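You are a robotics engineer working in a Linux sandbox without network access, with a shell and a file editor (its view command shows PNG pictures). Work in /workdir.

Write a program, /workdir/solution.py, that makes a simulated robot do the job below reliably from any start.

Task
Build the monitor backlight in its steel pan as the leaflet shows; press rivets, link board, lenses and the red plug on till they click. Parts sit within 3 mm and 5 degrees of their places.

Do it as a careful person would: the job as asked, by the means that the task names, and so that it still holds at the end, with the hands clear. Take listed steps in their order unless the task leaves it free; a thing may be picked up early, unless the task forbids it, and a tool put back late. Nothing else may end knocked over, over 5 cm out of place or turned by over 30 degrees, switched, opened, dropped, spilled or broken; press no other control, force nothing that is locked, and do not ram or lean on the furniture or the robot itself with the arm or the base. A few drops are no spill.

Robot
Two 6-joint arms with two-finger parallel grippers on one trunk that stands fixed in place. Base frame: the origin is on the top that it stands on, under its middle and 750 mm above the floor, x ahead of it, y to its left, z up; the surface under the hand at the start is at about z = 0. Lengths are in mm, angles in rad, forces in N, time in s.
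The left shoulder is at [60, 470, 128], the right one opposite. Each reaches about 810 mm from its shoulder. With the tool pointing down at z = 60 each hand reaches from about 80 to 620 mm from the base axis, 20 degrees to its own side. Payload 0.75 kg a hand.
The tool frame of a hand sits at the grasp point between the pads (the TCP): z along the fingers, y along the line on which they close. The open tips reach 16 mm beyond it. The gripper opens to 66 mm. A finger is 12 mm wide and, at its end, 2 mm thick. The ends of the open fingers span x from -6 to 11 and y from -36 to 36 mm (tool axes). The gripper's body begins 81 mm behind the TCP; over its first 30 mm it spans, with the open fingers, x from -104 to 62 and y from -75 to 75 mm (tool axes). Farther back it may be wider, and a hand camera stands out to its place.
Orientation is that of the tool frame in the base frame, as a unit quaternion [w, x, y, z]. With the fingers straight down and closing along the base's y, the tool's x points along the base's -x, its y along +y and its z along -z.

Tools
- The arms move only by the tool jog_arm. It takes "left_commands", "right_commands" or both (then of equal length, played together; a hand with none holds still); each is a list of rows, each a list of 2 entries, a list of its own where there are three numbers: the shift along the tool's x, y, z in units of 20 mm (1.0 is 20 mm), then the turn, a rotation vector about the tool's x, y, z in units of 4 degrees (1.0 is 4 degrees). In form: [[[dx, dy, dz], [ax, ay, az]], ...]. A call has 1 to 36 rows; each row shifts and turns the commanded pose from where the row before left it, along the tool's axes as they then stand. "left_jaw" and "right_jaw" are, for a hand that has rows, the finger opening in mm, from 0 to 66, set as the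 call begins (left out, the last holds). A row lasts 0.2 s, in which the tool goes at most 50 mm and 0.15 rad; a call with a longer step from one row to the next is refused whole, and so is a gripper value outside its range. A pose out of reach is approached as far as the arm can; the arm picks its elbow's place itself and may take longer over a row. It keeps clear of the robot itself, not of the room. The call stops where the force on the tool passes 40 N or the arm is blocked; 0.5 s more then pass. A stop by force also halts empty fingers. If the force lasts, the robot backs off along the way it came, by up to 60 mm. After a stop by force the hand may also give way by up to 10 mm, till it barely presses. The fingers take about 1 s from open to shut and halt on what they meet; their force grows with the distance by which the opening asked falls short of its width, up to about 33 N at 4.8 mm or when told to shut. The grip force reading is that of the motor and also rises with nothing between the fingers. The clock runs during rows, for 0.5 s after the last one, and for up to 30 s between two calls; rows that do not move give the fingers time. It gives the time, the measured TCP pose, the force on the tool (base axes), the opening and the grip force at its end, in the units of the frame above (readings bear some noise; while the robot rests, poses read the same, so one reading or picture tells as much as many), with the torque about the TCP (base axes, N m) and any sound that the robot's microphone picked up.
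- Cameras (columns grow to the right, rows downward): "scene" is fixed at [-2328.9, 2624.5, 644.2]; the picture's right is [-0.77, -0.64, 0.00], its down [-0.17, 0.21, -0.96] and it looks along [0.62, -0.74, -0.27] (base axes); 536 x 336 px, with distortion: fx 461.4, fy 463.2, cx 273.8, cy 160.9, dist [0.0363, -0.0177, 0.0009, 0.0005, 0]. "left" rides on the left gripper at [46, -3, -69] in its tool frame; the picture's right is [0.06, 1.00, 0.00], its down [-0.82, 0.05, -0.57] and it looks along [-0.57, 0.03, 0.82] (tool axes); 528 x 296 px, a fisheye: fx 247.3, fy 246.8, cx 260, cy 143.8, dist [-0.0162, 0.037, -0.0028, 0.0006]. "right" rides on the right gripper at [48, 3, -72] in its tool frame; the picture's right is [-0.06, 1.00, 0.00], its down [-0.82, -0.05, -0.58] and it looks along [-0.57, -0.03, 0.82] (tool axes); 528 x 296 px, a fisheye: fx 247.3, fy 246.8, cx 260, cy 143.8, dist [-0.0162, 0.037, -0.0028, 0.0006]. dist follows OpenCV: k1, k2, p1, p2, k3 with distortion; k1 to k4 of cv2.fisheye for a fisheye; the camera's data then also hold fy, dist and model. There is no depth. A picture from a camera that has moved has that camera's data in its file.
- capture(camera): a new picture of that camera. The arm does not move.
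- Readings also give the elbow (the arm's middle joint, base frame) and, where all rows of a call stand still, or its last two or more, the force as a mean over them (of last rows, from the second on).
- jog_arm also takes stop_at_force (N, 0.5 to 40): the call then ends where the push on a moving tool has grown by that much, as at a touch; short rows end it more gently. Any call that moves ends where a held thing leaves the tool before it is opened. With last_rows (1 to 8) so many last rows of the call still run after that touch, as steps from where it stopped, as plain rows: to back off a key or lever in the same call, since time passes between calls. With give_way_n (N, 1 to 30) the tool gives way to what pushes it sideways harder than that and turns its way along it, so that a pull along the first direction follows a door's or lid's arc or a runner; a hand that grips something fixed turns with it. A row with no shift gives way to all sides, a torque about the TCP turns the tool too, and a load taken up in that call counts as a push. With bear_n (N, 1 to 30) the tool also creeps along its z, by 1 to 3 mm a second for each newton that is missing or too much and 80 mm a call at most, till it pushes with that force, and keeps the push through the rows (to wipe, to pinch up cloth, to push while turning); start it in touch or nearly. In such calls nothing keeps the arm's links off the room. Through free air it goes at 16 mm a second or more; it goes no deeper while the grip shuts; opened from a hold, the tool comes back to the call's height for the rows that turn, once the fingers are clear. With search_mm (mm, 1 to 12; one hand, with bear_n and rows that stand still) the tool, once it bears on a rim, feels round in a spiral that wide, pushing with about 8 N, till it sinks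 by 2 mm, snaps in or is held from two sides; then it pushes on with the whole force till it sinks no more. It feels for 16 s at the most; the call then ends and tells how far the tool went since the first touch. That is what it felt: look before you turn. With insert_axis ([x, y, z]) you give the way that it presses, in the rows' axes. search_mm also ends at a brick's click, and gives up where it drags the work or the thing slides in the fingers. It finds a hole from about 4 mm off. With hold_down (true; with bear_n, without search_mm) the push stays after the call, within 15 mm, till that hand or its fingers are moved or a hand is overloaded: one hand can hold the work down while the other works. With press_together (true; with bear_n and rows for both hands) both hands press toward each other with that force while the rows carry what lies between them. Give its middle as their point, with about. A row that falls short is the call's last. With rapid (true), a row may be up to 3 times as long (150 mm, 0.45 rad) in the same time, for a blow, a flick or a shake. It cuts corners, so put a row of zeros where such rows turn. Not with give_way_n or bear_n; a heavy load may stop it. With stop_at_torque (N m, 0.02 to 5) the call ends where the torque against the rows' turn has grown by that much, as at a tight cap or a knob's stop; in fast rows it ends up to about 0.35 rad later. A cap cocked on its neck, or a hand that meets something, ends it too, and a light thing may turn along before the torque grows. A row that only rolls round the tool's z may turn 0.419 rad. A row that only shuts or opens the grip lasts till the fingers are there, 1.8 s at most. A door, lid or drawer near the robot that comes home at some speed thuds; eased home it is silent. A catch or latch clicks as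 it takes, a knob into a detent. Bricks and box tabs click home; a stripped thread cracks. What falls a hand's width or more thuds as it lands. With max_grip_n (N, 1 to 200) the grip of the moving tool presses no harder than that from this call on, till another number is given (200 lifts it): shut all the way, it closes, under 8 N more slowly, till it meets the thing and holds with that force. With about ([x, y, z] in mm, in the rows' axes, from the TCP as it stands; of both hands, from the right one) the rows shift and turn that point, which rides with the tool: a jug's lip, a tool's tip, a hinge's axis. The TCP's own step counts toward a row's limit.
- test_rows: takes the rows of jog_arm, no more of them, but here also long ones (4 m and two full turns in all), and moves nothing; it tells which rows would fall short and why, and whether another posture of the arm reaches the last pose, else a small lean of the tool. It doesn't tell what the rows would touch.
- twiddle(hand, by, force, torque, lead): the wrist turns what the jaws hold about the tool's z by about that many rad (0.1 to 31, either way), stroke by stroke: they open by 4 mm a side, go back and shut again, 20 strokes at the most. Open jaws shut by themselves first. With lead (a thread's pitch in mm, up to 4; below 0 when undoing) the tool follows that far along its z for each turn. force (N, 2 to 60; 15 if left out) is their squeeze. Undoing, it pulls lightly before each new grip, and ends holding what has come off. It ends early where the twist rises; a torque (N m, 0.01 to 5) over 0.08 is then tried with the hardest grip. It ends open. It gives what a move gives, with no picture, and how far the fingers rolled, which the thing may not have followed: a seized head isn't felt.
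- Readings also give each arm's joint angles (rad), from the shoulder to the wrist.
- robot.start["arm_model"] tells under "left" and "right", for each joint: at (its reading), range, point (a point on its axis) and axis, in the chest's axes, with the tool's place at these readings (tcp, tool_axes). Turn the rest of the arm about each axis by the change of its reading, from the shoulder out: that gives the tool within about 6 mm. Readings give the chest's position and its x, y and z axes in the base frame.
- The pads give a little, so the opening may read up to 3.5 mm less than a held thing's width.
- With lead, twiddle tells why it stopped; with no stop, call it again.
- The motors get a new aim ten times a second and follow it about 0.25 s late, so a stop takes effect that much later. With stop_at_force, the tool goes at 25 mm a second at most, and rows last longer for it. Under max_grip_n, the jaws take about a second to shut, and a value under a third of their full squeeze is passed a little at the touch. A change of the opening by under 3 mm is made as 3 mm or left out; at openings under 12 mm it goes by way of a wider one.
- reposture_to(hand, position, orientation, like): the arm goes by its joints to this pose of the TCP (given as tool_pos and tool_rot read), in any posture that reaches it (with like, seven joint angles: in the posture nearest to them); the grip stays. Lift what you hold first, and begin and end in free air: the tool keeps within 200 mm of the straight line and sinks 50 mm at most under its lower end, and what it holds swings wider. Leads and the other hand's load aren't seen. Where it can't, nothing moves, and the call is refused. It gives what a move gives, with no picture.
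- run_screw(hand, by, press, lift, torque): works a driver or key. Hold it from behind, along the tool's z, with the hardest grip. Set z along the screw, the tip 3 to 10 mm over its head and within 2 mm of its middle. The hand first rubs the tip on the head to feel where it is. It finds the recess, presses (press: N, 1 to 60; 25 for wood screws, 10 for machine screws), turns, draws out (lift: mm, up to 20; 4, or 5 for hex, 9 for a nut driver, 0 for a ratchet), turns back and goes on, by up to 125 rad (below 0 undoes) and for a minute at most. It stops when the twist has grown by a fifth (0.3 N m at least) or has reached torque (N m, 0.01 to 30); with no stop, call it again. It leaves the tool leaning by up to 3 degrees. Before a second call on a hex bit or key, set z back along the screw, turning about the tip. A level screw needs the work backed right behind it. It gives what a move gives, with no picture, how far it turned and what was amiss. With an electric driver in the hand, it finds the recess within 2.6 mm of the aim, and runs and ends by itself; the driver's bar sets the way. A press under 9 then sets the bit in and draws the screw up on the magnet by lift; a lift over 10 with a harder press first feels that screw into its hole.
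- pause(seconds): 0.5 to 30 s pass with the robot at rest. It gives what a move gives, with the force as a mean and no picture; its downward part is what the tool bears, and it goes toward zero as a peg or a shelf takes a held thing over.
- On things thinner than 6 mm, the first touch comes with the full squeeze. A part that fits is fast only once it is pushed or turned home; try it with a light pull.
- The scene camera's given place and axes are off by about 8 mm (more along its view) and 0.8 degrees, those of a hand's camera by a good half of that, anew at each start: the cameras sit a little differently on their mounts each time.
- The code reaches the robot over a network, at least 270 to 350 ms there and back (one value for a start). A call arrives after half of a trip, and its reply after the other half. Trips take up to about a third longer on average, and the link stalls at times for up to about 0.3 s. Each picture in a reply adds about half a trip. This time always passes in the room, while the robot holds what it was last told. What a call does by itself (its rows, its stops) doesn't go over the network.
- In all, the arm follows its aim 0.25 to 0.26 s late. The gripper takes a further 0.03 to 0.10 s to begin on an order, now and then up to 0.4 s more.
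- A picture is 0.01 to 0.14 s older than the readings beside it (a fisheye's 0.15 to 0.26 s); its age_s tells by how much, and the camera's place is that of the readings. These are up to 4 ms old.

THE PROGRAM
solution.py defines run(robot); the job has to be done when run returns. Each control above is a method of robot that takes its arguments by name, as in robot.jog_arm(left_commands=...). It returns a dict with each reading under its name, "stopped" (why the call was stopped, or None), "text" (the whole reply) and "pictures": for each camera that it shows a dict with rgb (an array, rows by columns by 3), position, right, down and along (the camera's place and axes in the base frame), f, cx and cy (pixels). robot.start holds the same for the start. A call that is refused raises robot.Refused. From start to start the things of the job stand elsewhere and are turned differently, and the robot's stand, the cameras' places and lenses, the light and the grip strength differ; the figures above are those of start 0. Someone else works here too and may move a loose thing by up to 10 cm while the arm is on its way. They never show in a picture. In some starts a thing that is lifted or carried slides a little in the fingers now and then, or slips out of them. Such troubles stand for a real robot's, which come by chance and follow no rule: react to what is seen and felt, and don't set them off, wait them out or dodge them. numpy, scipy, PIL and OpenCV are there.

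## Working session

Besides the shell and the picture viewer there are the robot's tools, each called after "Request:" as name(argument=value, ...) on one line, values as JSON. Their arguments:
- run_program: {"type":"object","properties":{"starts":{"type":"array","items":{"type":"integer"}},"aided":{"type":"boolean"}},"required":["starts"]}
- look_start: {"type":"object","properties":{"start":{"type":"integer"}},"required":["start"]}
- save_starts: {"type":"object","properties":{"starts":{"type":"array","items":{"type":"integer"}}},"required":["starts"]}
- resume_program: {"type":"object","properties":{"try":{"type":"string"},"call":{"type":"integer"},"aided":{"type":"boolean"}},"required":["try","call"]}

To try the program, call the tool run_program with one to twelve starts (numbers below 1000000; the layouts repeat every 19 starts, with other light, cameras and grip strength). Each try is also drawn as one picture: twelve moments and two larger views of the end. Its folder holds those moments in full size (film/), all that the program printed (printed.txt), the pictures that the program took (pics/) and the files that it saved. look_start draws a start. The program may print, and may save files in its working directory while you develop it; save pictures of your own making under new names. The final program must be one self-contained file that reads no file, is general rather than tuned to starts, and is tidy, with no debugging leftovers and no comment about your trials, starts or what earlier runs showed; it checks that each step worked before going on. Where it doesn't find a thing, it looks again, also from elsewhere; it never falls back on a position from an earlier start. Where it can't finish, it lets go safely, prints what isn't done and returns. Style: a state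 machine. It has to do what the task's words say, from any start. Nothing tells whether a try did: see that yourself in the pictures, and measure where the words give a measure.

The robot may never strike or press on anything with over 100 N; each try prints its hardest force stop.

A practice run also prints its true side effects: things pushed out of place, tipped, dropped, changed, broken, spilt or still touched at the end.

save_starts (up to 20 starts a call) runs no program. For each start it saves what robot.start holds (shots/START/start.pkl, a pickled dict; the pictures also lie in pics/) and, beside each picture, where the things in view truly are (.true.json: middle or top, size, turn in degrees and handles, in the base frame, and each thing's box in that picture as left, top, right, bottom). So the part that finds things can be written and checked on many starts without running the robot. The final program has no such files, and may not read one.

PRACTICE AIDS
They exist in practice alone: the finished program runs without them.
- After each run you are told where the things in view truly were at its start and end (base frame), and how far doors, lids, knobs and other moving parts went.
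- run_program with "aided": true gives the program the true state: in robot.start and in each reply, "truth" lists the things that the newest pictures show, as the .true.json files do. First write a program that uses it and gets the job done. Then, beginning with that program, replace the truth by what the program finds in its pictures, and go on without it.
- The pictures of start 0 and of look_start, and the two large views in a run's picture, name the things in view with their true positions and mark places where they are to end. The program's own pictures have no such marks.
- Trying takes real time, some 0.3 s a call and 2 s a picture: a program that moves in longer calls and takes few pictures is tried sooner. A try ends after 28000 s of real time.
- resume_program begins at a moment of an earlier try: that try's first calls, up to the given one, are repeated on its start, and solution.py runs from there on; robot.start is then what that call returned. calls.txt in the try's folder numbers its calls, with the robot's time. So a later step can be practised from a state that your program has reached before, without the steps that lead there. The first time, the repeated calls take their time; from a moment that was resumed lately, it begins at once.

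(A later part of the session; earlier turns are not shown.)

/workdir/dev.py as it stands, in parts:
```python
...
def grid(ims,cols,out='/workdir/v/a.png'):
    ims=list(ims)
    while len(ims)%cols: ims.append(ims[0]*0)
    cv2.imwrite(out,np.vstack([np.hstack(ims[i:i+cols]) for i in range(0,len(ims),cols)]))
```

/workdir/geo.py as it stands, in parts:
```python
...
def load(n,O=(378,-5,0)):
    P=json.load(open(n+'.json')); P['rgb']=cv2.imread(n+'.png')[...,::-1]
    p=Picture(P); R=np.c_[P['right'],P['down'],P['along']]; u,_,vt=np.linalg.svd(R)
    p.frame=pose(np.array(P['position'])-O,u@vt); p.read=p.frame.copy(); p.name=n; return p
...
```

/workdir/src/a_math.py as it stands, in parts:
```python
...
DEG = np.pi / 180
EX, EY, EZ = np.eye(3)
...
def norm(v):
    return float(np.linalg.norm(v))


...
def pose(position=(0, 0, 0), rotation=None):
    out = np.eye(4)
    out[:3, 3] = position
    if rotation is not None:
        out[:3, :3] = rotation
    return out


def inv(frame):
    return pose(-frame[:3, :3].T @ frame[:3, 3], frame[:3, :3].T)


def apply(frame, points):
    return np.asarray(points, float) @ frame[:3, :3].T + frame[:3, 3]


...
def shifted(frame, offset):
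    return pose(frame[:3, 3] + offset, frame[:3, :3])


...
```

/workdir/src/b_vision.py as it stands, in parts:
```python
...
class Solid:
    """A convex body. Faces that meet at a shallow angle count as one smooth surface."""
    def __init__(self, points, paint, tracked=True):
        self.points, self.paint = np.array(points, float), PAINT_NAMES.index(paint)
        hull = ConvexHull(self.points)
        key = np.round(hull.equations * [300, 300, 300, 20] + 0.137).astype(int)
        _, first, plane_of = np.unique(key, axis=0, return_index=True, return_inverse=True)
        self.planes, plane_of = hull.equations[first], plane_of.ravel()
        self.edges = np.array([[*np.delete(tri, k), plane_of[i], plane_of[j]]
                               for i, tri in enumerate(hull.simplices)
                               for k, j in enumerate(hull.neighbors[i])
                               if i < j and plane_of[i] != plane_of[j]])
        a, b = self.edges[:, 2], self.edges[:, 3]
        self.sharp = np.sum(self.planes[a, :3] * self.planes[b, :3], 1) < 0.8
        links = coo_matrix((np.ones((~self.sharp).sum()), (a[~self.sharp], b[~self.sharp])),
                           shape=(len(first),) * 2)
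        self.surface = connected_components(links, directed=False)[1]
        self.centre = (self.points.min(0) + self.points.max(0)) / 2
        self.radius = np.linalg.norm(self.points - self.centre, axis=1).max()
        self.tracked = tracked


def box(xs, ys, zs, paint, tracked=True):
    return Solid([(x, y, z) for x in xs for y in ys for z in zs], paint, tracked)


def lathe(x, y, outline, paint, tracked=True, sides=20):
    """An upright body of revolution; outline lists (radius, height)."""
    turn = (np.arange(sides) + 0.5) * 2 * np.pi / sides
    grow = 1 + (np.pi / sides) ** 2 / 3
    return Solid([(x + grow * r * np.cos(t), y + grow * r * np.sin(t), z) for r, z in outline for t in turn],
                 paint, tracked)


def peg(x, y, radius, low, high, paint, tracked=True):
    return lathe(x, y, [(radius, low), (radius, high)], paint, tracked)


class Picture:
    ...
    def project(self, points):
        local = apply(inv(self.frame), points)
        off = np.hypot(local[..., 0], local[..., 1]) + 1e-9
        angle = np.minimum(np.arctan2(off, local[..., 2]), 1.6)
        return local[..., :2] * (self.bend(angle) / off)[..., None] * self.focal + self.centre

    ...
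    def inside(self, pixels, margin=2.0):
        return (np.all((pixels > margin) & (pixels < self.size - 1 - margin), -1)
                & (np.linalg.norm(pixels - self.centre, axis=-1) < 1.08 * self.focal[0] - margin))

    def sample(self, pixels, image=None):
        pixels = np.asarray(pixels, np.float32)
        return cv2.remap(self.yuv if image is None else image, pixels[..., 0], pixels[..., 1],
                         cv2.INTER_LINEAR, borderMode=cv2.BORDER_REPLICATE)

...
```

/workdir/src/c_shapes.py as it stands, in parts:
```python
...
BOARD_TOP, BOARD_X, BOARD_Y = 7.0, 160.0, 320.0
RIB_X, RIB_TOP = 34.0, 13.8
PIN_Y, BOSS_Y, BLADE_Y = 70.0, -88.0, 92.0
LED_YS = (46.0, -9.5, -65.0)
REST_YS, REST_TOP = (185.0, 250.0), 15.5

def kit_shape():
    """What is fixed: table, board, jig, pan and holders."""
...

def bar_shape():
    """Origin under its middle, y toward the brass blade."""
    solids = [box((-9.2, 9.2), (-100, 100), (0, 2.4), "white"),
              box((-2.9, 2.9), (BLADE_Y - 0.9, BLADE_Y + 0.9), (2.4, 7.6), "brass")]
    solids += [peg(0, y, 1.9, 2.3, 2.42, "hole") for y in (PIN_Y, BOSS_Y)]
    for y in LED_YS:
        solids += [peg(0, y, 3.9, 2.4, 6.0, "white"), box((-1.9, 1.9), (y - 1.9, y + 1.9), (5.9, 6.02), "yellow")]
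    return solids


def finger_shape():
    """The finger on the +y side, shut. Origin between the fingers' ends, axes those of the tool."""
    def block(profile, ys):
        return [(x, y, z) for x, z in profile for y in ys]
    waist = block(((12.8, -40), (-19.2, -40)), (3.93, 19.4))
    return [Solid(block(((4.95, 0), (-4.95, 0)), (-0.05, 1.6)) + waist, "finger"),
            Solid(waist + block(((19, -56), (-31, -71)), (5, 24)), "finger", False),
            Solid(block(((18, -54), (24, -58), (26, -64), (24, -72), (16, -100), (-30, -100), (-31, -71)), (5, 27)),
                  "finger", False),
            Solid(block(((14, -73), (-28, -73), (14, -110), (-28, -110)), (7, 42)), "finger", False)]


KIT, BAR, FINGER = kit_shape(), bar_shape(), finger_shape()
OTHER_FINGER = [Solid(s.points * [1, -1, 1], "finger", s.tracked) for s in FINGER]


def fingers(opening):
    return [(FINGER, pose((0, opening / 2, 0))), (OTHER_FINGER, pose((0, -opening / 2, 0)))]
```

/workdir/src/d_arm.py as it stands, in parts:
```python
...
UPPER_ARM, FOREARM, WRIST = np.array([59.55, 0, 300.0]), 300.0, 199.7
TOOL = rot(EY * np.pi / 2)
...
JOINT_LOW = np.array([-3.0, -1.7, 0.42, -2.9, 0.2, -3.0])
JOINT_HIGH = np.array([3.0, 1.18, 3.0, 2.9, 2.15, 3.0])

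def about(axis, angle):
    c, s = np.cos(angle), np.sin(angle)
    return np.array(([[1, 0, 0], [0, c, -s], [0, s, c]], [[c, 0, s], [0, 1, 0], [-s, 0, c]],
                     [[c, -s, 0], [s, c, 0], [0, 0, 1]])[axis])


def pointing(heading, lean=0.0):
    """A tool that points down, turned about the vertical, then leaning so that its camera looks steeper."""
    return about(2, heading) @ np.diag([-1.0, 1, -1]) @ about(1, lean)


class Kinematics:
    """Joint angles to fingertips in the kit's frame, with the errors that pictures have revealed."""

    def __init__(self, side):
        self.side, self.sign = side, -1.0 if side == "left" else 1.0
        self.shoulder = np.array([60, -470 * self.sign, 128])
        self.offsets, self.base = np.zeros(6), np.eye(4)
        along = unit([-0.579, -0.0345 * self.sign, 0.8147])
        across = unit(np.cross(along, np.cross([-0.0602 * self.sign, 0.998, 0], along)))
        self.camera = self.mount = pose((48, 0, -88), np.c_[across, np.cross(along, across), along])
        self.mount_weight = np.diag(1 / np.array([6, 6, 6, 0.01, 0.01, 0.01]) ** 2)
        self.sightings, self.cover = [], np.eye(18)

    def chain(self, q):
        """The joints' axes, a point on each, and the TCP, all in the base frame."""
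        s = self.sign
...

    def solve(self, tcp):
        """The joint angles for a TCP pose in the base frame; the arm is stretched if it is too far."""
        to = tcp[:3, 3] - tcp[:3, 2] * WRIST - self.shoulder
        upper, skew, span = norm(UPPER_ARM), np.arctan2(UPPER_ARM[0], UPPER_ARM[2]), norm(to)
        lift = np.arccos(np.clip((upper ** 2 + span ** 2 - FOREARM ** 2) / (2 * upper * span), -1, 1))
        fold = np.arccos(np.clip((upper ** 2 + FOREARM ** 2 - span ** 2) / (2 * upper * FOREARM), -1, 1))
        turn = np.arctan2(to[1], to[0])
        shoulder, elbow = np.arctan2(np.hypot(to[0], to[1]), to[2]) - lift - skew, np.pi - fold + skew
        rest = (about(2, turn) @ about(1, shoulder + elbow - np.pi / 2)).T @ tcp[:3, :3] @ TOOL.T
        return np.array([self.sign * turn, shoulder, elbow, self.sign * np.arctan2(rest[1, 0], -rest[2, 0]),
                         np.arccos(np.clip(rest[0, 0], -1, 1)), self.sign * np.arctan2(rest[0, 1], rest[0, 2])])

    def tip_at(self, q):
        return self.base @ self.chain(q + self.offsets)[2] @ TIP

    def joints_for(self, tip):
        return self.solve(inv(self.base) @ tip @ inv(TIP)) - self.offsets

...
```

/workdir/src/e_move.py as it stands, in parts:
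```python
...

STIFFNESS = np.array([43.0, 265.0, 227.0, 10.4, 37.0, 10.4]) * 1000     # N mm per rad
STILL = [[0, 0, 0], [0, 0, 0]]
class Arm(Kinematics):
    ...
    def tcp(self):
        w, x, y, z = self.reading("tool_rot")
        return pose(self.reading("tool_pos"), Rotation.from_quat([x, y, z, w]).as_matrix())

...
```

View /workdir/v/a.png

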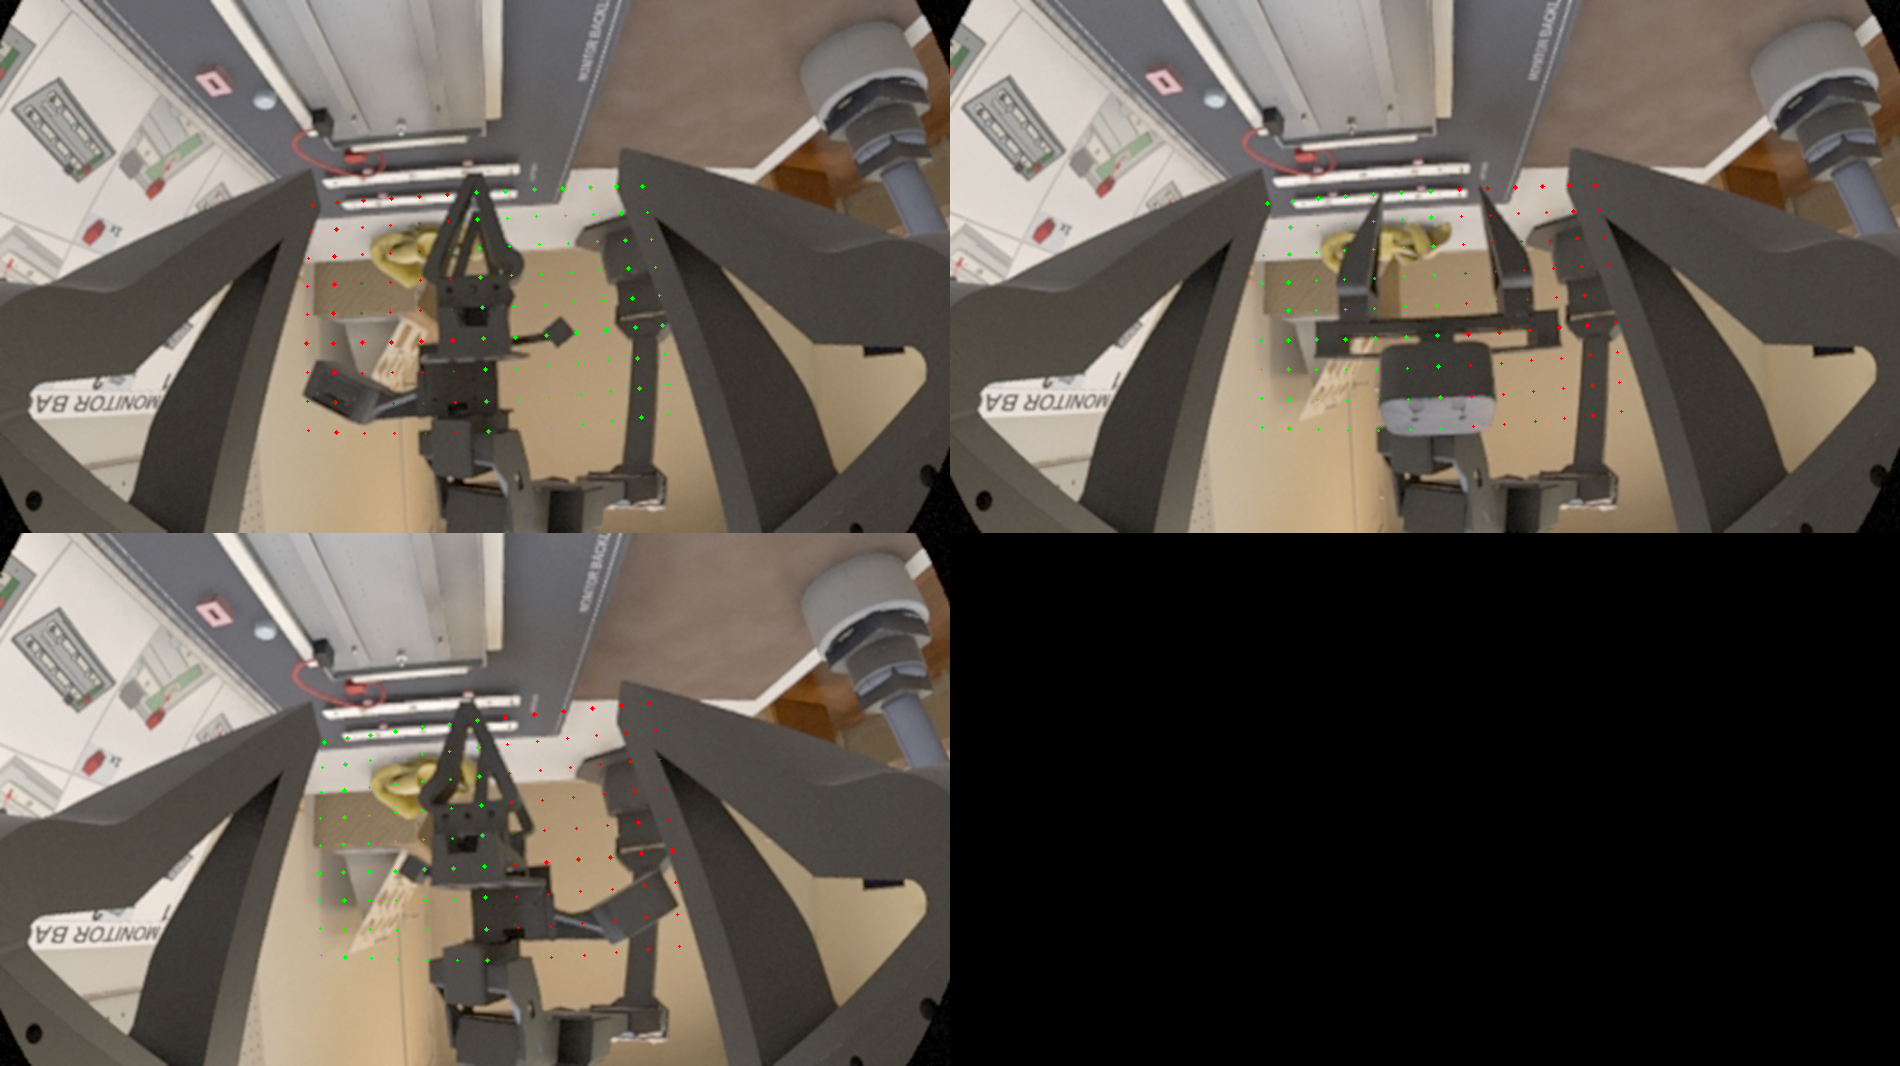

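```bash
cd /workdir
grep -l -i -E "force|block" runs/*/printed.txt | head; grep -i -E "stopp|block" runs/*/printed.txt runs/*/calls.txt | cut -c1-250 | head; ls runs/007_start4/pics | head -20; ls runs/011_start12/pics | wc -l; python3 - <<'E'
from dev import *
for r in ('007_start1','007_start4'):
    o=pickle.load(open(f'runs/{r}/out.pkl','rb')); print(type(o), o.keys() if isinstance(o,dict) else len(o))
E
```

```text
runs/002_start0/printed.txt
runs/003_start0/printed.txt
runs/005_start12/printed.txt
runs/002_start0/printed.txt:dict_keys(['stopped', 'text', 'clock', 'left_tool_pos', 'left_tool_rot', 'left_wrist_force', 'left_torque', 'left_grip_width', 'left_gripper_force', 'left_joint angles', 'left_elbow', 'right_tool_pos', 'right_tool_rot', 'r
runs/002_start0/printed.txt:dict_keys(['stopped', 'text', 'taken', 'pictures'])
runs/005_start12/printed.txt:right cmd [ 330. -400.  250.] err [-23.3  61.2 -35.7] [-2.000e-02  2.762e+01 -2.600e-01] F [-0.3, -0.1, -2.0] q [0.614, -0.429, 0.0, 2.068, -0.185, 1.258, 0.653] stopped in row 5 (right hand): the arm was blocked (upper a
runs/005_start12/printed.txt:right cmd [330. -50. 200.] err [-24.7  43.1 -10.5] [ -8.62  25.18 -57.95] F [-1.0, 0.6, 6.3] q [0.935, 0.981, 0.0, 0.162, 0.482, 2.147, 0.628] stopped in row 9 (right hand): the arm was blocked (hand on the other arm); th
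runs/005_start12/printed.txt:right cmd [330. -50. 200.] err [-55.7  56.3 -16. ] [ -5.03  24.31 -30.27] F [0.3, 2.0, 2.6] q [1.009, 0.93, 0.0, 0.279, 0.436, 2.103, 1.735] stopped in row 7 (right hand): the arm was blocked (hand on the other arm); the 
000_left.json
000_left.png
000_right.json
000_right.png
000_scene.json
000_scene.png
003_left.json
003_left.png
006_left.json
006_left.png
008_left.json
008_left.png
011_left.json
011_left.png
013_left.json
013_left.png
017_right.json
017_right.png
020_right.json
020_right.png
28
<class 'dict'> dict_keys(['pl', 'pr', 'log'])
<class 'dict'> dict_keys(['pl', 'pr', 'log'])
```

View /workdir/start0/pics/000_scene.png

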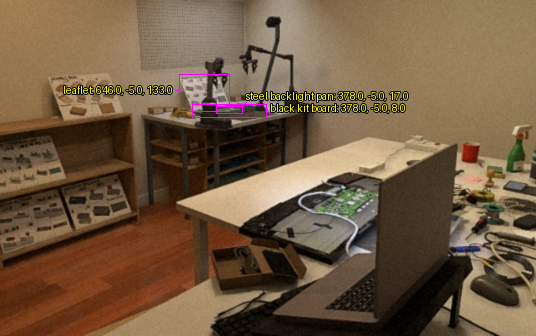

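```bash
cd /workdir; grep -h "upper a" runs/005_start12/printed.txt | cut -c1-420; head -12 runs/005_start12/printed.txt | cut -c1-200; python3 - <<'E'
from dev import *
import json
o=pickle.load(open('runs/011_start12/out.pkl','rb'))
# top-down mosaic of the right side of the table
xs,ys=np.arange(-420,420,2.),np.arange(-800,-250,2.)
P=np.stack(np.broadcast_arrays(xs[:,None],ys,0.),-1); ims=[]
for p in o['link']:
    px=p.project(P); im=p.sample(px,p.rgb)[...,::-1]*p.inside(px)[...,None]; im=np.clip(im,0,255).astype(np.uint8).copy()
    for y in (-600,-650): im[::6,int((y+800)/2)]=(0,255,0)
    ims.append(im[::-1,::-1])
grid(ims,6)
E
```

```text
right cmd [ 330. -400.  250.] err [-23.3  61.2 -35.7] [-2.000e-02  2.762e+01 -2.600e-01] F [-0.3, -0.1, -2.0] q [0.614, -0.429, 0.0, 2.068, -0.185, 1.258, 0.653] stopped in row 5 (right hand): the arm was blocked (upper arm on something outside); the commanded pose is now the measured one [] 25.9
right cmd [ 289. -300.  200.] err [0.8 3.  0.2] [ 0.11  0.23 -0.23] F [3.5, 3.2, 2.4] q [0.642, -0.229, 0.0, 1.911, 0.003, 1.461, 0.644] None [] 1.5
left cmd [289. 300. 200.] err [ 1.7 -3.7  0.1] [-0.23  0.11  0.23] F [4.2, -3.7, 1.8] q [0.642, -0.227, 0.0, 1.911, 0.003, 1.457, 0.644] None [] 3.6
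left cmd [330. 400. 250.] err [-1.8 -0.5 -0.4] [-1.3   0.44 -0.16] F [2.6, -1.6, 2.4] q [0.482, -0.73, 0.0, 2.297, -0.408, 0.892, 0.634] None [] 5.8
left cmd [330. 400. 250.] err [-1.7 -0.3 -0.6] [-1.15  0.33 -0.23] F [0.9, -2.5, 2.9] q [0.482, -0.73, 0.0, 2.3, -0.408, 0.888, 0.632] None [] 8.3
left cmd [330. 400. 250.] err [-1.9  0.9 -0.3] [-0.89 -0.18 -0.25] F [1.4, -1.1, 1.4] q [0.48, -0.735, 0.0, 2.306, -0.419, 0.883, 0.632] None [] 11.5
left cmd [330. 400. 250.] err [-1.9  1.5 -0.8] [-1.02 -0.03  0.07] F [0.0, 0.7, 1.6] q [0.48, -0.735, 0.0, 2.307, -0.422, 0.887, 0.642] None [] 14.9
left cmd [330. 400. 250.] err [-1.4  2.4 -0.8] [-0.85 -0.18  0.27] F [1.1, 1.1, 2.0] q [0.482, -0.735, 0.0, 2.307, -0.429, 0.885, 0.648] None [] 18.1
left cmd [330. 400. 250.] err [-2.1  0.8 -1.8] [-1.19  0.08 -0.12] F [0.5, -2.0, 0.8] q [0.482, -0.735, 0.0, 2.309, -0.419, 0.883, 0.639] None [] 21.3
left cmd [289. 300. 200.] err [-1.9  3.9 -1.6] [-0.34 -0.23  0.46] F [-3.5, 2.7, -3.2] q [0.63, -0.253, 0.0, 1.943, 0.002, 1.449, 0.637] None [] 24.1
right cmd [ 330. -400.  250.] err [-23.3  61.2 -35.7] [-2.000e-02  2.762e+01 -2.600e-01] F [-0.3, -0.1, -2.0] q [0.614, -0.429, 0.0, 2.068, -0.185, 1.258, 0.653] stopped in row 5 (right hand): the arm
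right cmd [ 330. -400.  250.] err [-24.7  62.5 -34.7] [ 2.600e-01  2.786e+01 -2.000e-02] F [-0.2, -0.5, -2.4] q [0.614, -0.429, 0.0, 2.065, -0.176, 1.264, 0.649] None [] 28.3
right cmd [ 330. -400.  250.] err [-24.9  62.8 -33.8] [ 0.17 27.98  0.2 ] F [-1.9, -1.6, -2.4] q [0.614, -0.429, 0.0, 2.061, -0.173, 1.267, 0.644] None [] 31.7
```

View /workdir/v/a.png

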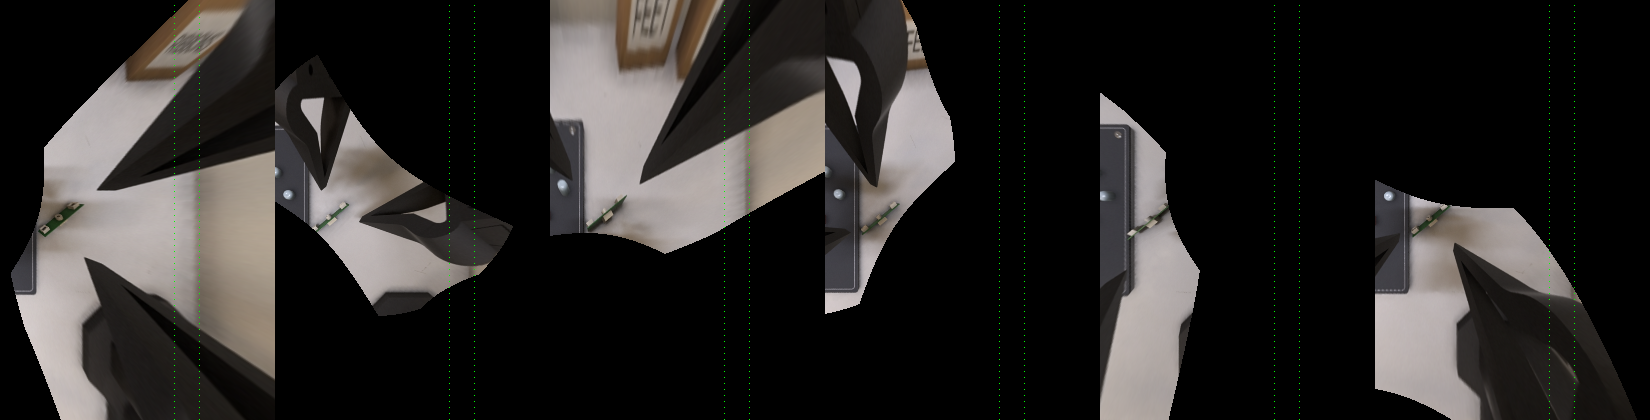

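```bash
cd /workdir
python3 - <<'E'
import re
s=open('src/a_math.py').read()
s+='''

def about(axis, angle):
    """Rotations about the x (0), y (1) or z (2) axis."""
    a, b = (axis + 1) % 3, (axis + 2) % 3
    out = np.zeros(np.shape(angle) + (3, 3))
    out[..., axis, axis] = 1
    out[..., a, a] = out[..., b, b] = np.cos(angle)
    out[..., b, a] = np.sin(angle)
    out[..., a, b] = -out[..., b, a]
    return out


def turned(axis, angle):
    return pose(rotation=about(axis, angle))


def pointing(heading, lean=0.0):
    """A tool that points down, turned about the vertical, then leaning so that its camera looks steeper."""
    return about(2, heading) @ np.diag([-1.0, 1, -1]) @ about(1, lean)


def spread_out(frames, points):
    """The points as each of several frames carries them."""
    return points @ np.swapaxes(frames[..., :3, :3], -1, -2) + frames[..., None, :3, 3]
'''
s=s.replace('''    out = np.eye(4)
    out[:3, 3] = position
    if rotation is not None:
        out[:3, :3] = rotation
    return out''','''    rotation = np.eye(3) if rotation is None else rotation
    out = np.zeros(np.broadcast_shapes(np.shape(position)[:-1], rotation.shape[:-2]) + (4, 4))
    out[..., :3, :3], out[..., :3, 3], out[..., 3, 3] = rotation, position, 1
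    return out''')
s=s.replace("return pose(frame[:3, 3] + offset, frame[:3, :3])","return pose(frame[..., :3, 3] + offset, frame[..., :3, :3])")
open('src/a_math.py','w').write(s)

s=open('src/d_arm.py').read()
a=s.index('def about(');b=s.index('class Kinematics')
s=s[:a]+s[b:]
a=s.index('    def solve(');b=s.index('    def tip_at')
s=s[:a]+'''    def solve(self, tcp):
        """The joint angles for TCP poses in the base frame; the arm is stretched where one is too far."""
        to = tcp[..., :3, 3] - tcp[..., :3, 2] * WRIST - self.shoulder
        upper, skew, span = norm(UPPER_ARM), np.arctan2(UPPER_ARM[0], UPPER_ARM[2]), np.linalg.norm(to, axis=-1)
        lift = np.arccos(np.clip((upper ** 2 + span ** 2 - FOREARM ** 2) / (2 * upper * span), -1, 1))
        fold = np.arccos(np.clip((upper ** 2 + FOREARM ** 2 - span ** 2) / (2 * upper * FOREARM), -1, 1))
        turn = np.arctan2(to[..., 1], to[..., 0])
        shoulder = np.arctan2(np.hypot(to[..., 0], to[..., 1]), to[..., 2]) - lift - skew
        elbow = np.pi - fold + skew
        rest = about(1, np.pi / 2 - shoulder - elbow) @ about(2, -turn) @ tcp[..., :3, :3] @ TOOL.T
        return np.stack([self.sign * turn, shoulder, elbow,
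                         self.sign * np.arctan2(rest[..., 1, 0], -rest[..., 2, 0]),
                         np.arccos(np.clip(rest[..., 0, 0], -1, 1)),
                         self.sign * np.arctan2(rest[..., 0, 1], rest[..., 0, 2])], -1)

'''+s[b:]
open('src/d_arm.py','w').write(s)

s=open('src/e_move.py').read()
s=s.replace("[43.0, 265.0, 227.0, 10.4, 37.0, 10.4]","[83.0, 260.0, 230.0, 45.0, 80.0, 10.4]")
open('src/e_move.py','w').write(s)

s=open('src/c_shapes.py').read()
s=s.replace("(185.0, 250.0), 15.5","(185.0, 250.0), 15.1")
a=s.index('def bar_shape');b=s.index('def finger_shape')
s=s[:a]+'''def bar_shape():
    """Origin under its middle, y toward the brass blade."""
    solids = [box((-9.2, 9.2), (-100, 100), (0, 3), "white"),
              box((-2.9, 2.9), (BLADE_Y - 1.1, BLADE_Y + 1.1), (3, 8.5), "brass")]
    solids += [peg(0, y, 2.1, 2.9, 3.02, "hole") for y in (PIN_Y, BOSS_Y)]
    for y in LED_YS:
        solids += [peg(0, y, 3.85, 3, 5.1, "white"), box((-1.6, 1.6), (y - 1.6, y + 1.6), (6, 6.12), "yellow")]
    return solids


def rivet_shape():
    """Origin under the head, z up through it."""
    return [peg(0, 0, 5.8, 0, 9, "black"), lathe(0, 0, [(1.6, -7), (2.2, -6), (2.2, 0)], "black")]


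def link_shape():
    """Origin under the middle of the green board, x along it, z toward the plug's socket."""
    solids = [box((-44, 44), (-8, 8), (0, 1.9), "green"), box((-9.1, 9.1), (-5.4, 5.4), (1.9, 9.8), "cream"),
              box((-6.5, 6.5), (-2.7, 2.7), (9.7, 9.82), "hole"), peg(0, 0, 4.7, -6.9, 0, "cream")]
    return solids + [box((x - 6.1, x + 6.1), (-4.5, 4.5), (-7, 0), "cream") for x in (-RIB_X, RIB_X)]


def lens_shape():
    """Origin in the middle of its flat side, which has the hole; z toward the dome."""
    return [lathe(0, 0, [(8.4, 0), (8.4, 7.3), (7.9, 8.0), (6.5, 9.0), (3.5, 10)], "lens"),
            peg(0, 0, 4.15, -0.02, 0.1, "lens")]


def plug_shape():
    """Origin where the nose leaves the body, z away from the nose, x toward the cord."""
    return [box((-8.9, 8.9), (-5.5, 5.5), (0, 12.7), "red"), box((-6.1, 6.1), (-2.1, 2.1), (-6.8, 0), "cream")]


'''+s[b:]
s=s.replace("KIT, BAR, FINGER = kit_shape(), bar_shape(), finger_shape()","KIT, FINGER = kit_shape(), finger_shape()")
s=s.replace('''        self.tracked = tracked''','''        self.tracked = tracked''')
open('src/c_shapes.py','w').write(s)

s=open('src/b_vision.py').read()
s=s.replace('''        self.tracked = tracked

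''','''        self.tracked = tracked

    def distance(self, points):
        """About how far outside of it the points are."""
        return (points @ self.planes[:, :3].T + self.planes[:, 3]).max(-1)

''',1)
open('src/b_vision.py','w').write(s)
E
cat > src/g_parts.py <<'E'
from f_cell import *
# ---------------------------------------------------------------- the parts and how they can be held

STEEPEST, FLATTEST = 43 * DEG, -53 * DEG        # how far the hand can lean before it meets the table


def finger_points(depths=(0, 2, 4.5, 7.5, 11, 15, 20, 26, 33, 40)):
    """Points on both shut fingers, and the way in which each moves as they open."""
    one = np.array([(x, y, -d) for d in depths for y in (0.1 * d, 1.6 + 0.445 * d)
                    for x in np.linspace(-4.95 - 0.356 * d, 4.95 + 0.196 * d, 4)])
    points = np.r_[one, one * [1, -1, 1]]
    return points, np.repeat([0.5 * EY, -0.5 * EY], len(one), 0)


def body_points():
    """Points on the rest of the hand and the wrist, from between the fingers' ends."""
    rows = [(26, -60, 55), (-35, -66, 55), (20, -88, 78), (-40, -88, 78), (50, -83, 11), (61, -95, 11),
            (-107, -112, 35), (-118, -130, 35), (-80, -155, 35), (20, -115, 78), (-40, -115, 78)]
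    rows += [(x, z, 50) for x in (-45, 45) for z in (-170, -240)]
    return np.array([(x, y, z) for x, z, half in rows for y in np.linspace(-half, half, 2 + half // 13)], float)


(FINGER_POINTS, FINGER_WAYS), BODY_POINTS = finger_points(), body_points()


class Kind:
    """A kind of part.

    turns: the turns about its z that leave it looking the same (0 for any);
    rests: the turns about its x at which it lies still on a table;
    entry: how far above its seat it is clear of it.
    """

    def __init__(self, name, solids, turns, rests, entry):
        self.name, self.solids, self.turns, self.entry = name, solids, turns, entry
        self.points = np.vstack([s.points for s in solids])
        self.middle = (self.points.min(0) + self.points.max(0)) / 2
        self.reach = np.linalg.norm(self.points - self.middle, axis=1).max()
        self.rests = [self.lying(about(0, angle * DEG)) for angle in rests]
        self.grasps, self.widths, self.costs = np.zeros((0, 4, 4)), np.zeros(0), np.zeros(0)

    def lying(self, rotation):
        """Its pose with this rotation, its middle over the origin and its lowest point at height 0."""
        middle = rotation @ self.middle
        return pose((-middle[0], -middle[1], -(self.points @ rotation[2]).min()), rotation)

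    def allow(self, heading, width, across, heights, leans, cost=0.0, deepest=4.0, at=0.0, avoid=(), floors=None):
        """Adds grasps on two faces width apart. Each goes as deep as the table and the part itself let it."""
        frame = about(2, heading)
        patch = np.array([(at + x, 0, z) for x in np.linspace(-across, across, 13)
                          for z in np.linspace(*heights, 15)]) @ frame.T
        fingers_open = FINGER_POINTS + FINGER_WAYS * (width + 2.5)
        for lean in leans:
            rotation = pointing(heading, lean * DEG)
            under = [rest for rest in (self.rests if floors is None else floors) if rest[2, :3] @ rotation[:, 2] < -0.6]
            options = []
            for side in np.arange(-4, 4.1, 1.0):
                for depth in np.arange(deepest, -5, -0.5):
                    tip = pose(patch.mean(0) + rotation @ (side, 0, depth), rotation)
                    points = apply(tip, fingers_open)
                    if (all(apply(rest, points)[:, 2].min() > 1.2 for rest in under)
                            and all(solid.distance(points).min() > 0.9 for solid in self.solids + list(avoid))):
                        x, _, z = apply(inv(tip), patch).T
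                        covered = np.mean((z < -0.7) & (x < 4.2 - 0.196 * z) & (x > -4.2 + 0.356 * z))
                        options.append((0.15 / (covered + 0.01) + 0.03 * abs(side), len(options), tip))
                        break
            if options and min(options)[0] < 1.6:
                self.grasps = np.r_[self.grasps, [min(options)[2]]]
                self.widths, self.costs = np.r_[self.widths, width], np.r_[self.costs, cost + min(options)[0]]

    def equals(self, place):
        """The poses that look the same as this one; of a round part that lies, those with a level y."""
        if self.turns:
            return place @ turned(2, np.arange(self.turns) * 2 * np.pi / self.turns)
        level = np.arctan2(place[2, 1], place[2, 0])
        return place @ turned(2, level + np.arange(24) * np.pi / 12)


BAR = Kind("bar", bar_shape(), 1, (0,), 7.5)
RIVET = Kind("rivet", rivet_shape(), 0, (90, 180), 7.0)
LINK = Kind("link board", link_shape(), 2, (0, 63.4, 105), 5.6)
LENS = Kind("lens", lens_shape(), 0, (0, 90, 180), 3.1)
PLUG = Kind("plug", plug_shape(), 1, (90, -90, 180), 6.8)
CORD_ROOT = Solid([(x, 1.6 * np.cos(t), 6.35 + 1.6 * np.sin(t)) for x in (8.9, 16) for t in np.arange(8) * np.pi / 4],
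                  "red")


def list_grasps():
    every, upper = range(-180, 180, 10), range(-90, 91, 10)
    for heading in (np.pi / 2, -np.pi / 2):
        for at in (18.0, -37.0):
            BAR.allow(heading, 18.4, 4, (0, 3), range(-20, 21, 10), 0.2 * (at < 0), 2.8, at * np.sign(heading), floors=[])
    for kind, width, heights in ((RIVET, 11.6, (0.3, 8.7)), (LENS, 16.8, (0.3, 7.0))):
        kind.allow(0, width, 0, heights, every,
                   floors=[np.eye(4)] + [rest @ turned(2, a) for rest in kind.rests for a in (np.pi / 2, -np.pi / 2)])
    LINK.allow(0, 10.8, 9, (2, 9.7), range(-40, 41, 10))
    LINK.allow(np.pi / 2, 18.2, 5.3, (2, 9.7), upper, 0.3,
               floors=[rest @ turned(2, a) for rest in LINK.rests for a in (0, np.pi)])
    for heading in (0, np.pi):
        PLUG.allow(heading, 11.0, 8.9, (0, 12.7), range(-40, 41, 10), avoid=[CORD_ROOT], floors=[np.eye(4)])
        PLUG.allow(heading + np.pi / 2, 17.8, 5.5, (0, 12.7), every, avoid=[CORD_ROOT], floors=[np.eye(4)] + PLUG.rests)


list_grasps()


class Part:
    def __init__(self, kind, place):
        self.kind, self.place = kind, place
        self.seated = False

    @property
    def middle(self):
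        return apply(self.place, self.kind.middle)

    @property
    def thing(self):
        return self.kind.solids, self.place
E
cat > src/h_plan.py <<'E'
from g_parts import *
# ---------------------------------------------------------------- planning grasps and ways

TRAVEL = 58.0           # the fingertips' height between places
WALL = -575.0           # how far to the right the upper arm may swing
REGRASP = 4.0           # the cost of putting a part down on the way


class Ground:
    """The height of things as seen from above, in cells of a millimetre, also widened by some margins."""
    CORNER, SIZE = np.array([-420, -660]), np.array([800, 1320])

    def __init__(self, things=(), under=None):
        self.heights = np.zeros(self.SIZE, np.float32) if under is None else under.heights.copy()
        self.widened = {}
        for solids, place in things:
            for solid in solids:
                self.add(solid, place)

    def add(self, solid, place):
        corners = apply(place, solid.points)[:, :2] - self.CORNER
        low, high = (np.clip(v, 0, self.SIZE).astype(int) for v in (corners.min(0), corners.max(0) + 2))
        xs, ys = (np.arange(low[k], high[k]) + self.CORNER[k] for k in (0, 1))
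        top, bottom = np.full((len(xs), len(ys)), np.inf), -np.inf
        for plane in solid.planes:
            normal = place[:3, :3] @ plane[:3]
            level = normal @ place[:3, 3] - plane[3] - normal[0] * xs[:, None] - normal[1] * ys
            if normal[2] > -1e-4:
                top = np.minimum(top, level / max(normal[2], 1e-4))
            else:
                bottom = np.maximum(bottom, level / normal[2])
        patch = self.heights[low[0]:high[0], low[1]:high[1]]
        patch[:] = np.maximum(patch, np.where(top >= bottom, top, 0))

    def height(self, points, margin=0):
        if margin not in self.widened:
            disc = cv2.getStructuringElement(cv2.MORPH_ELLIPSE, (2 * margin + 1,) * 2)
            self.widened[margin] = cv2.dilate(self.heights, disc)
        cells = np.clip((points[..., :2] - self.CORNER + 0.5).astype(int), 0, self.SIZE - 1)
        return self.widened[margin][cells[..., 0], cells[..., 1]]

    def gap(self, points, margin):
        """How high the lowest of the points is above what lies within the margin of it."""
        return (points[..., 2] - self.height(points, margin)).min(-1)


def surroundings(arms):
    """Room that is not the hands': the leaflet and cartons behind the kit, the wall, and the robot's stand."""
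    leaflet = Solid([(x, y, z) for x, z in ((168, 0), (380, 0), (380, 292)) for y in (-232, 236)], "white")
    things = [([leaflet, box((255, 380), (-660, 660), (0, 90), "any"), box((-420, 380), (-660, -620), (0, 900), "any"),
                box((-130, 150), (345, 660), (0, 85), "any")], np.eye(4))]
    for arm in arms:
        x, y, _ = arm.shoulder
        things.append(([box((x - 105, x + 105), (y - 105, y + 105), (0, 50), "any"),
                        box((x - 70, x + 70), (y - 70, y + 70), (0, 175), "any"),
                        box((-100, 90), (-470, 470), (0, 30), "any"), box((-60, 45), (-70, 70), (0, 900), "any")],
                       arm.base))
    return things


def raised(tips, height=TRAVEL):
    return shifted(tips, np.maximum(height - tips[..., 2, 3], 12)[..., None] * EZ)


def strain(arm, tips):
    """How awkward these poses are for the arm; infinite where it cannot take them."""
    q = arm.joints_for(tips)
    corner = apply(arm.base, arm.shoulder + 300 * np.sin(q[..., 1, None]) * about(2, arm.sign * q[..., 0])[..., 0])
    cost = (3 * np.maximum(0.95 - q[..., 2], 0) + 3 * np.maximum(0.6 - q[..., 4], 0)
            + 3 * np.maximum(q[..., 4] - 1.95, 0) + 0.12 * q[..., 3] ** 2 + 0.04 * q[..., 5] ** 2
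            + 0.03 * np.maximum(WALL + 20 - corner[..., 1], 0))
    return np.where(np.all((q > JOINT_LOW) & (q < JOINT_HIGH), -1) & (corner[..., 1] > WALL), cost, np.inf)


def rate_hand(arm, ground, tips):
    """The cost of coming straight down to each of these poses, leaving aside what the fingers meet."""
    costs = np.full(tips.shape[:-2], np.inf)
    lean = np.arctan2(tips[..., 2, 0], -tips[..., 2, 2])
    able = (lean < STEEPEST) & (lean > FLATTEST) & (np.abs(tips[..., 2, 1]) < 0.3)
    some = tips[able]
    above = raised(some)
    cost = np.maximum(strain(arm, some), strain(arm, above)) + 0.7 * lean[able] ** 2 + 20 * some[:, 2, 1] ** 2
    cost[np.abs(arm.joints_for(some) - arm.joints_for(above)).max(-1, initial=0) > 0.6] = np.inf
    near = np.isfinite(cost)
    gap = ground.gap(spread_out(some[near], BODY_POINTS), 8)
    cost[near] += np.where(gap > 3, 0.06 * np.maximum(18 - gap, 0), np.inf)
    costs[able] = cost
    return costs


def finger_gap(ground, tips, openings, margin):
    return ground.gap(spread_out(tips, FINGER_POINTS + FINGER_WAYS * openings[..., None, None]), margin)


class Options:
    """For each grasp of a part that lies in a given way: its cost to one arm, and the best pose of the fingers."""

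    def __init__(self, arm, kind, place, ground, fingers_too=True, own=None, cord=None):
        tips = kind.equals(place)[:, None] @ kind.grasps
        costs = rate_hand(arm, ground, tips)
        openings = np.broadcast_to(kind.widths + 7, costs.shape).copy()
        able = np.isfinite(costs)
        if fingers_too and able.any():
            some, shut, cost = tips[able], openings[able] - 7, costs[able]
            cost += np.where(finger_gap(ground, some, shut, 1) > 0.3, 0, np.inf)
            tried = []
            for spare, price in ((13, 0.0), (9, 0.15), (6, 0.4)):
                tried.append(price + np.where(finger_gap(own or ground, some, shut + spare, 1) > 0.3, 0, np.inf)
                             + 0.6 * (finger_gap(ground, some, shut + spare, 3) < 0.3)
                             + (0 if cord is None else 0.15 * np.clip(-finger_gap(cord, some, shut + spare, 1), 0, 15)))
            costs[able], openings[able] = cost + np.min(tried, 0), shut + np.array([13, 9, 6])[np.argmin(tried, 0)]
        best = costs.argmin(0), np.arange(len(kind.grasps))
        self.costs, self.tips, self.openings, self.place = costs[best], tips[best], openings[best], place


class Move:
    """One carry: which arm takes the part how, and where it leaves it."""

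    def __init__(self, arm, part, grasp, start, end, final, cost):
        self.arm, self.part, self.final, self.cost = arm, part, final, cost
        self.grasp, self.width = part.kind.grasps[grasp], part.kind.widths[grasp]
        self.pick, self.opening = start.tips[grasp], start.openings[grasp]
        self.target = end.tips[grasp] @ inv(self.grasp)


def spare_places(kind, ground, spots):
    """Ways to lay a part down on those spots of the board that are free."""
    places = []
    for spot in spots:
        for rest in kind.rests:
            upright = not kind.turns and abs(rest[2, 2]) > 0.9
            for turn in [0] if upright else np.arange(12) * np.pi / 6:
                place = pose((*spot, BOARD_TOP), about(2, turn)) @ rest
                if ground.height(apply(place, kind.points), 13).max() < BOARD_TOP + 0.5:
                    places.append(place)
    return places


def plan_move(arms, part, seat, ground, spots, cord=None, direct=True, shunned=()):
    """The first carry on the cheapest way to the seat, with stops on the board where one grasp will not do."""
    kind, own = part.kind, Ground([part.thing], ground)
    starts = [Options(arm, kind, part.place, ground, own=own, cord=cord) for arm in arms]
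    ends = [Options(arm, kind, seat, ground) for arm in arms]
    first = np.array([start.costs for start in starts]) + kind.costs
    for side, tip in shunned:
        for row, arm, start in zip(first, arms, starts):
            row += (arm.side == side) * 2.0 * (np.abs(start.tips[:, :3, :3] - tip[:3, :3]).max((1, 2)) < 0.4)
    last = np.array([end.costs for end in ends])
    total = first + last + (0 if direct else np.inf)
    a, g = np.unravel_index(total.argmin(), total.shape)
    move = Move(arms[a], part, g, starts[a], ends[a], True, total[a, g])
    places = spare_places(kind, ground, spots) if move.cost > REGRASP + 1 else []
    if places:
        stops = [[Options(arm, kind, place, ground, False) for arm in arms] for place in places]
        costs = np.array([[option.costs for option in stop] for stop in stops])
        onward = (costs + kind.costs + last).min((1, 2))
        for _ in range(2):
            arriving = (costs + onward[:, None, None] + REGRASP).min(0)
            onward = np.minimum(onward, (costs + kind.costs + arriving).min((1, 2)))
        far = np.array([0.002 * norm(place[:3, 3] - part.middle) for place in places])
        total = first + costs + (onward + far)[:, None, None] + REGRASP
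        s, a, g = np.unravel_index(total.argmin(), total.shape)
        if total[s, a, g] < move.cost:
            move = Move(arms[a], part, g, starts[a], stops[s][a], False, total[s, a, g])
    return move if np.isfinite(move.cost) else None
E
cat > t12.py <<'E'
import sys,time; sys.path.insert(0,'src'); t0=time.time()
from h_plan import *
print('import',time.time()-t0); np.set_printoptions(suppress=True,linewidth=190,precision=1)
for k in (BAR,RIVET,LINK,LENS,PLUG):
    print(k.name,len(k.grasps),' '.join(f"{np.arctan2(g[2,0],-g[2,2])/DEG:.0f}:{g[0,3]+g[1,3]:.1f},{g[2,3]:.1f}/{c:.1f}" for g,c in list(zip(k.grasps,k.costs))[:45]))
E
python3 t12.py
```

```text
import 0.800992488861084
bar 20 -20:19.0,-1.1/0.2 -10:18.5,-1.3/0.1 0:18.0,-1.3/0.1 10:17.5,-1.3/0.1 20:17.0,-1.1/0.2 -20:-36.0,-1.1/0.4 -10:-36.5,-1.3/0.3 0:-37.0,-1.3/0.3 10:-37.5,-1.3/0.3 20:-38.0,-1.1/0.4 -20:17.0,-1.1/0.2 -10:17.5,-1.3/0.1 0:18.0,-1.3/0.1 10:18.5,-1.3/0.1 20:19.0,-1.1/0.2 -20:-38.0,-1.1/0.4 -10:-37.5,-1.3/0.3 0:-37.0,-1.3/0.3 10:-36.5,-1.3/0.3 20:-36.0,-1.1/0.4
rivet 36 -180:0.0,7.5/0.2 -170:0.3,6.5/0.2 -160:0.5,5.9/0.2 -150:1.6,5.3/0.3 -140:0.0,4.5/0.4 -130:0.6,3.7/0.4 -120:2.1,6.9/0.2 -110:2.8,5.5/0.1 -100:3.4,5.1/0.1 -90:4.0,4.5/0.1 -80:3.4,3.9/0.1 -70:2.8,3.5/0.1 -60:2.1,2.1/0.2 -50:0.6,5.3/0.4 -40:0.0,4.5/0.4 -30:1.6,3.7/0.3 -20:0.5,3.1/0.2 -10:0.3,2.5/0.2 0:0.0,1.5/0.2 10:-0.3,2.5/0.2 20:-0.5,3.1/0.2 30:-1.6,3.7/0.3 40:0.0,4.5/0.4 50:-0.6,5.3/0.4 60:-2.1,2.1/0.2 70:-2.8,3.5/0.1 80:-3.4,3.9/0.1 90:-4.0,4.5/0.1 100:-3.4,5.1/0.1 110:-2.8,5.5/0.1 120:-2.1,6.9/0.2 130:-0.6,3.7/0.4 140:0.0,4.5/0.4 150:-1.6,5.3/0.3 160:-0.5,5.9/0.2 170:-0.3,6.5/0.2
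link board 28 -40:-0.3,6.2/0.6 -30:0.2,5.4/0.5 -20:-0.6,4.6/0.5 -10:0.3,3.9/0.4 0:0.0,2.9/0.3 10:-0.3,3.9/0.4 20:0.6,4.6/0.5 30:-0.2,5.4/0.5 40:-2.5,6.0/0.5 -90:2.0,9.9/0.8 -80:2.5,8.5/0.7 -70:1.2,7.6/0.8 -60:1.4,7.3/0.8 -50:5.3,6.7/0.7 -40:2.5,6.0/0.7 -30:0.2,5.4/0.7 -20:1.5,4.8/0.6 -10:0.3,3.9/0.6 0:-0.0,2.9/0.5 10:-0.3,3.9/0.6 20:-1.5,4.8/0.6 30:-1.4,5.5/0.7 40:-2.5,6.0/0.7 50:-5.3,6.7/0.7 60:-1.4,7.3/0.7 70:-1.2,7.6/0.7 80:-2.2,9.5/0.8 90:1.5,9.9/1.2
lens 36 -180:0.0,7.6/0.2 -170:0.7,7.6/0.1 -160:1.2,6.9/0.2 -150:1.5,6.2/0.2 -140:1.6,5.6/0.2 -130:2.9,4.8/0.2 -120:3.5,5.6/0.1 -110:3.8,5.0/0.1 -100:3.9,4.3/0.1 -90:4.0,3.6/0.1 -80:3.9,3.0/0.1 -70:3.8,2.3/0.1 -60:3.5,1.6/0.1 -50:3.7,5.7/0.4 -40:3.3,4.4/0.3 -30:3.3,3.9/0.3 -20:2.4,2.9/0.3 -10:0.3,2.2/0.2 0:0.0,1.6/0.2 10:-0.3,2.2/0.2 20:-2.4,2.9/0.3 30:-3.3,3.9/0.3 40:-3.3,4.4/0.3 50:-3.7,5.7/0.4 60:-3.5,1.6/0.1 70:-3.8,2.3/0.1 80:-3.9,3.0/0.1 90:-4.0,3.6/0.1 100:-3.9,4.3/0.1 110:-3.8,5.0/0.1 120:-3.5,5.6/0.1 130:-2.9,4.8/0.2 140:-1.6,5.6/0.2 150:-1.5,6.2/0.2 160:-1.2,6.9/0.2 170:-0.7,7.6/0.1
plug 90 -40:1.6,4.4/0.4 -30:1.5,3.8/0.3 -20:1.2,3.1/0.3 -10:0.7,2.4/0.3 0:0.0,2.3/0.3 10:-0.7,2.4/0.3 20:-1.2,3.1/0.3 30:-1.5,3.8/0.3 40:-1.6,4.4/0.3 -180:-0.0,4.3/0.5 -170:-0.3,4.4/0.6 -160:-0.7,4.5/0.6 -150:-1.0,4.6/0.6 -140:-1.3,4.8/0.6 -130:-1.5,5.1/0.7 -120:-1.7,5.3/0.7 -110:-1.9,5.7/0.7 -100:-2.0,6.0/0.7 -90:-2.0,6.3/0.7 -80:-2.0,6.7/0.7 -70:-1.9,7.0/0.7 -60:-1.7,7.3/0.7 -50:-1.5,7.6/0.6 -40:-1.3,7.9/0.6 -30:-1.0,8.1/0.6 -20:-0.7,8.2/0.6 -10:-0.3,8.3/0.6 0:-0.0,8.3/0.5 10:0.3,8.3/0.6 20:0.7,8.2/0.6 30:1.0,8.1/0.6 40:1.3,7.9/0.6 50:1.5,7.6/0.7 60:1.7,7.3/0.7 70:1.9,7.0/0.7 80:2.0,6.7/0.7 90:2.0,6.3/0.7 100:2.0,6.0/0.7 110:1.9,5.7/0.7 120:1.7,5.3/0.7 130:1.5,5.1/0.6 140:1.3,4.8/0.6 150:1.0,4.6/0.6 160:0.7,4.5/0.6 170:0.3,4.4/0.6
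```

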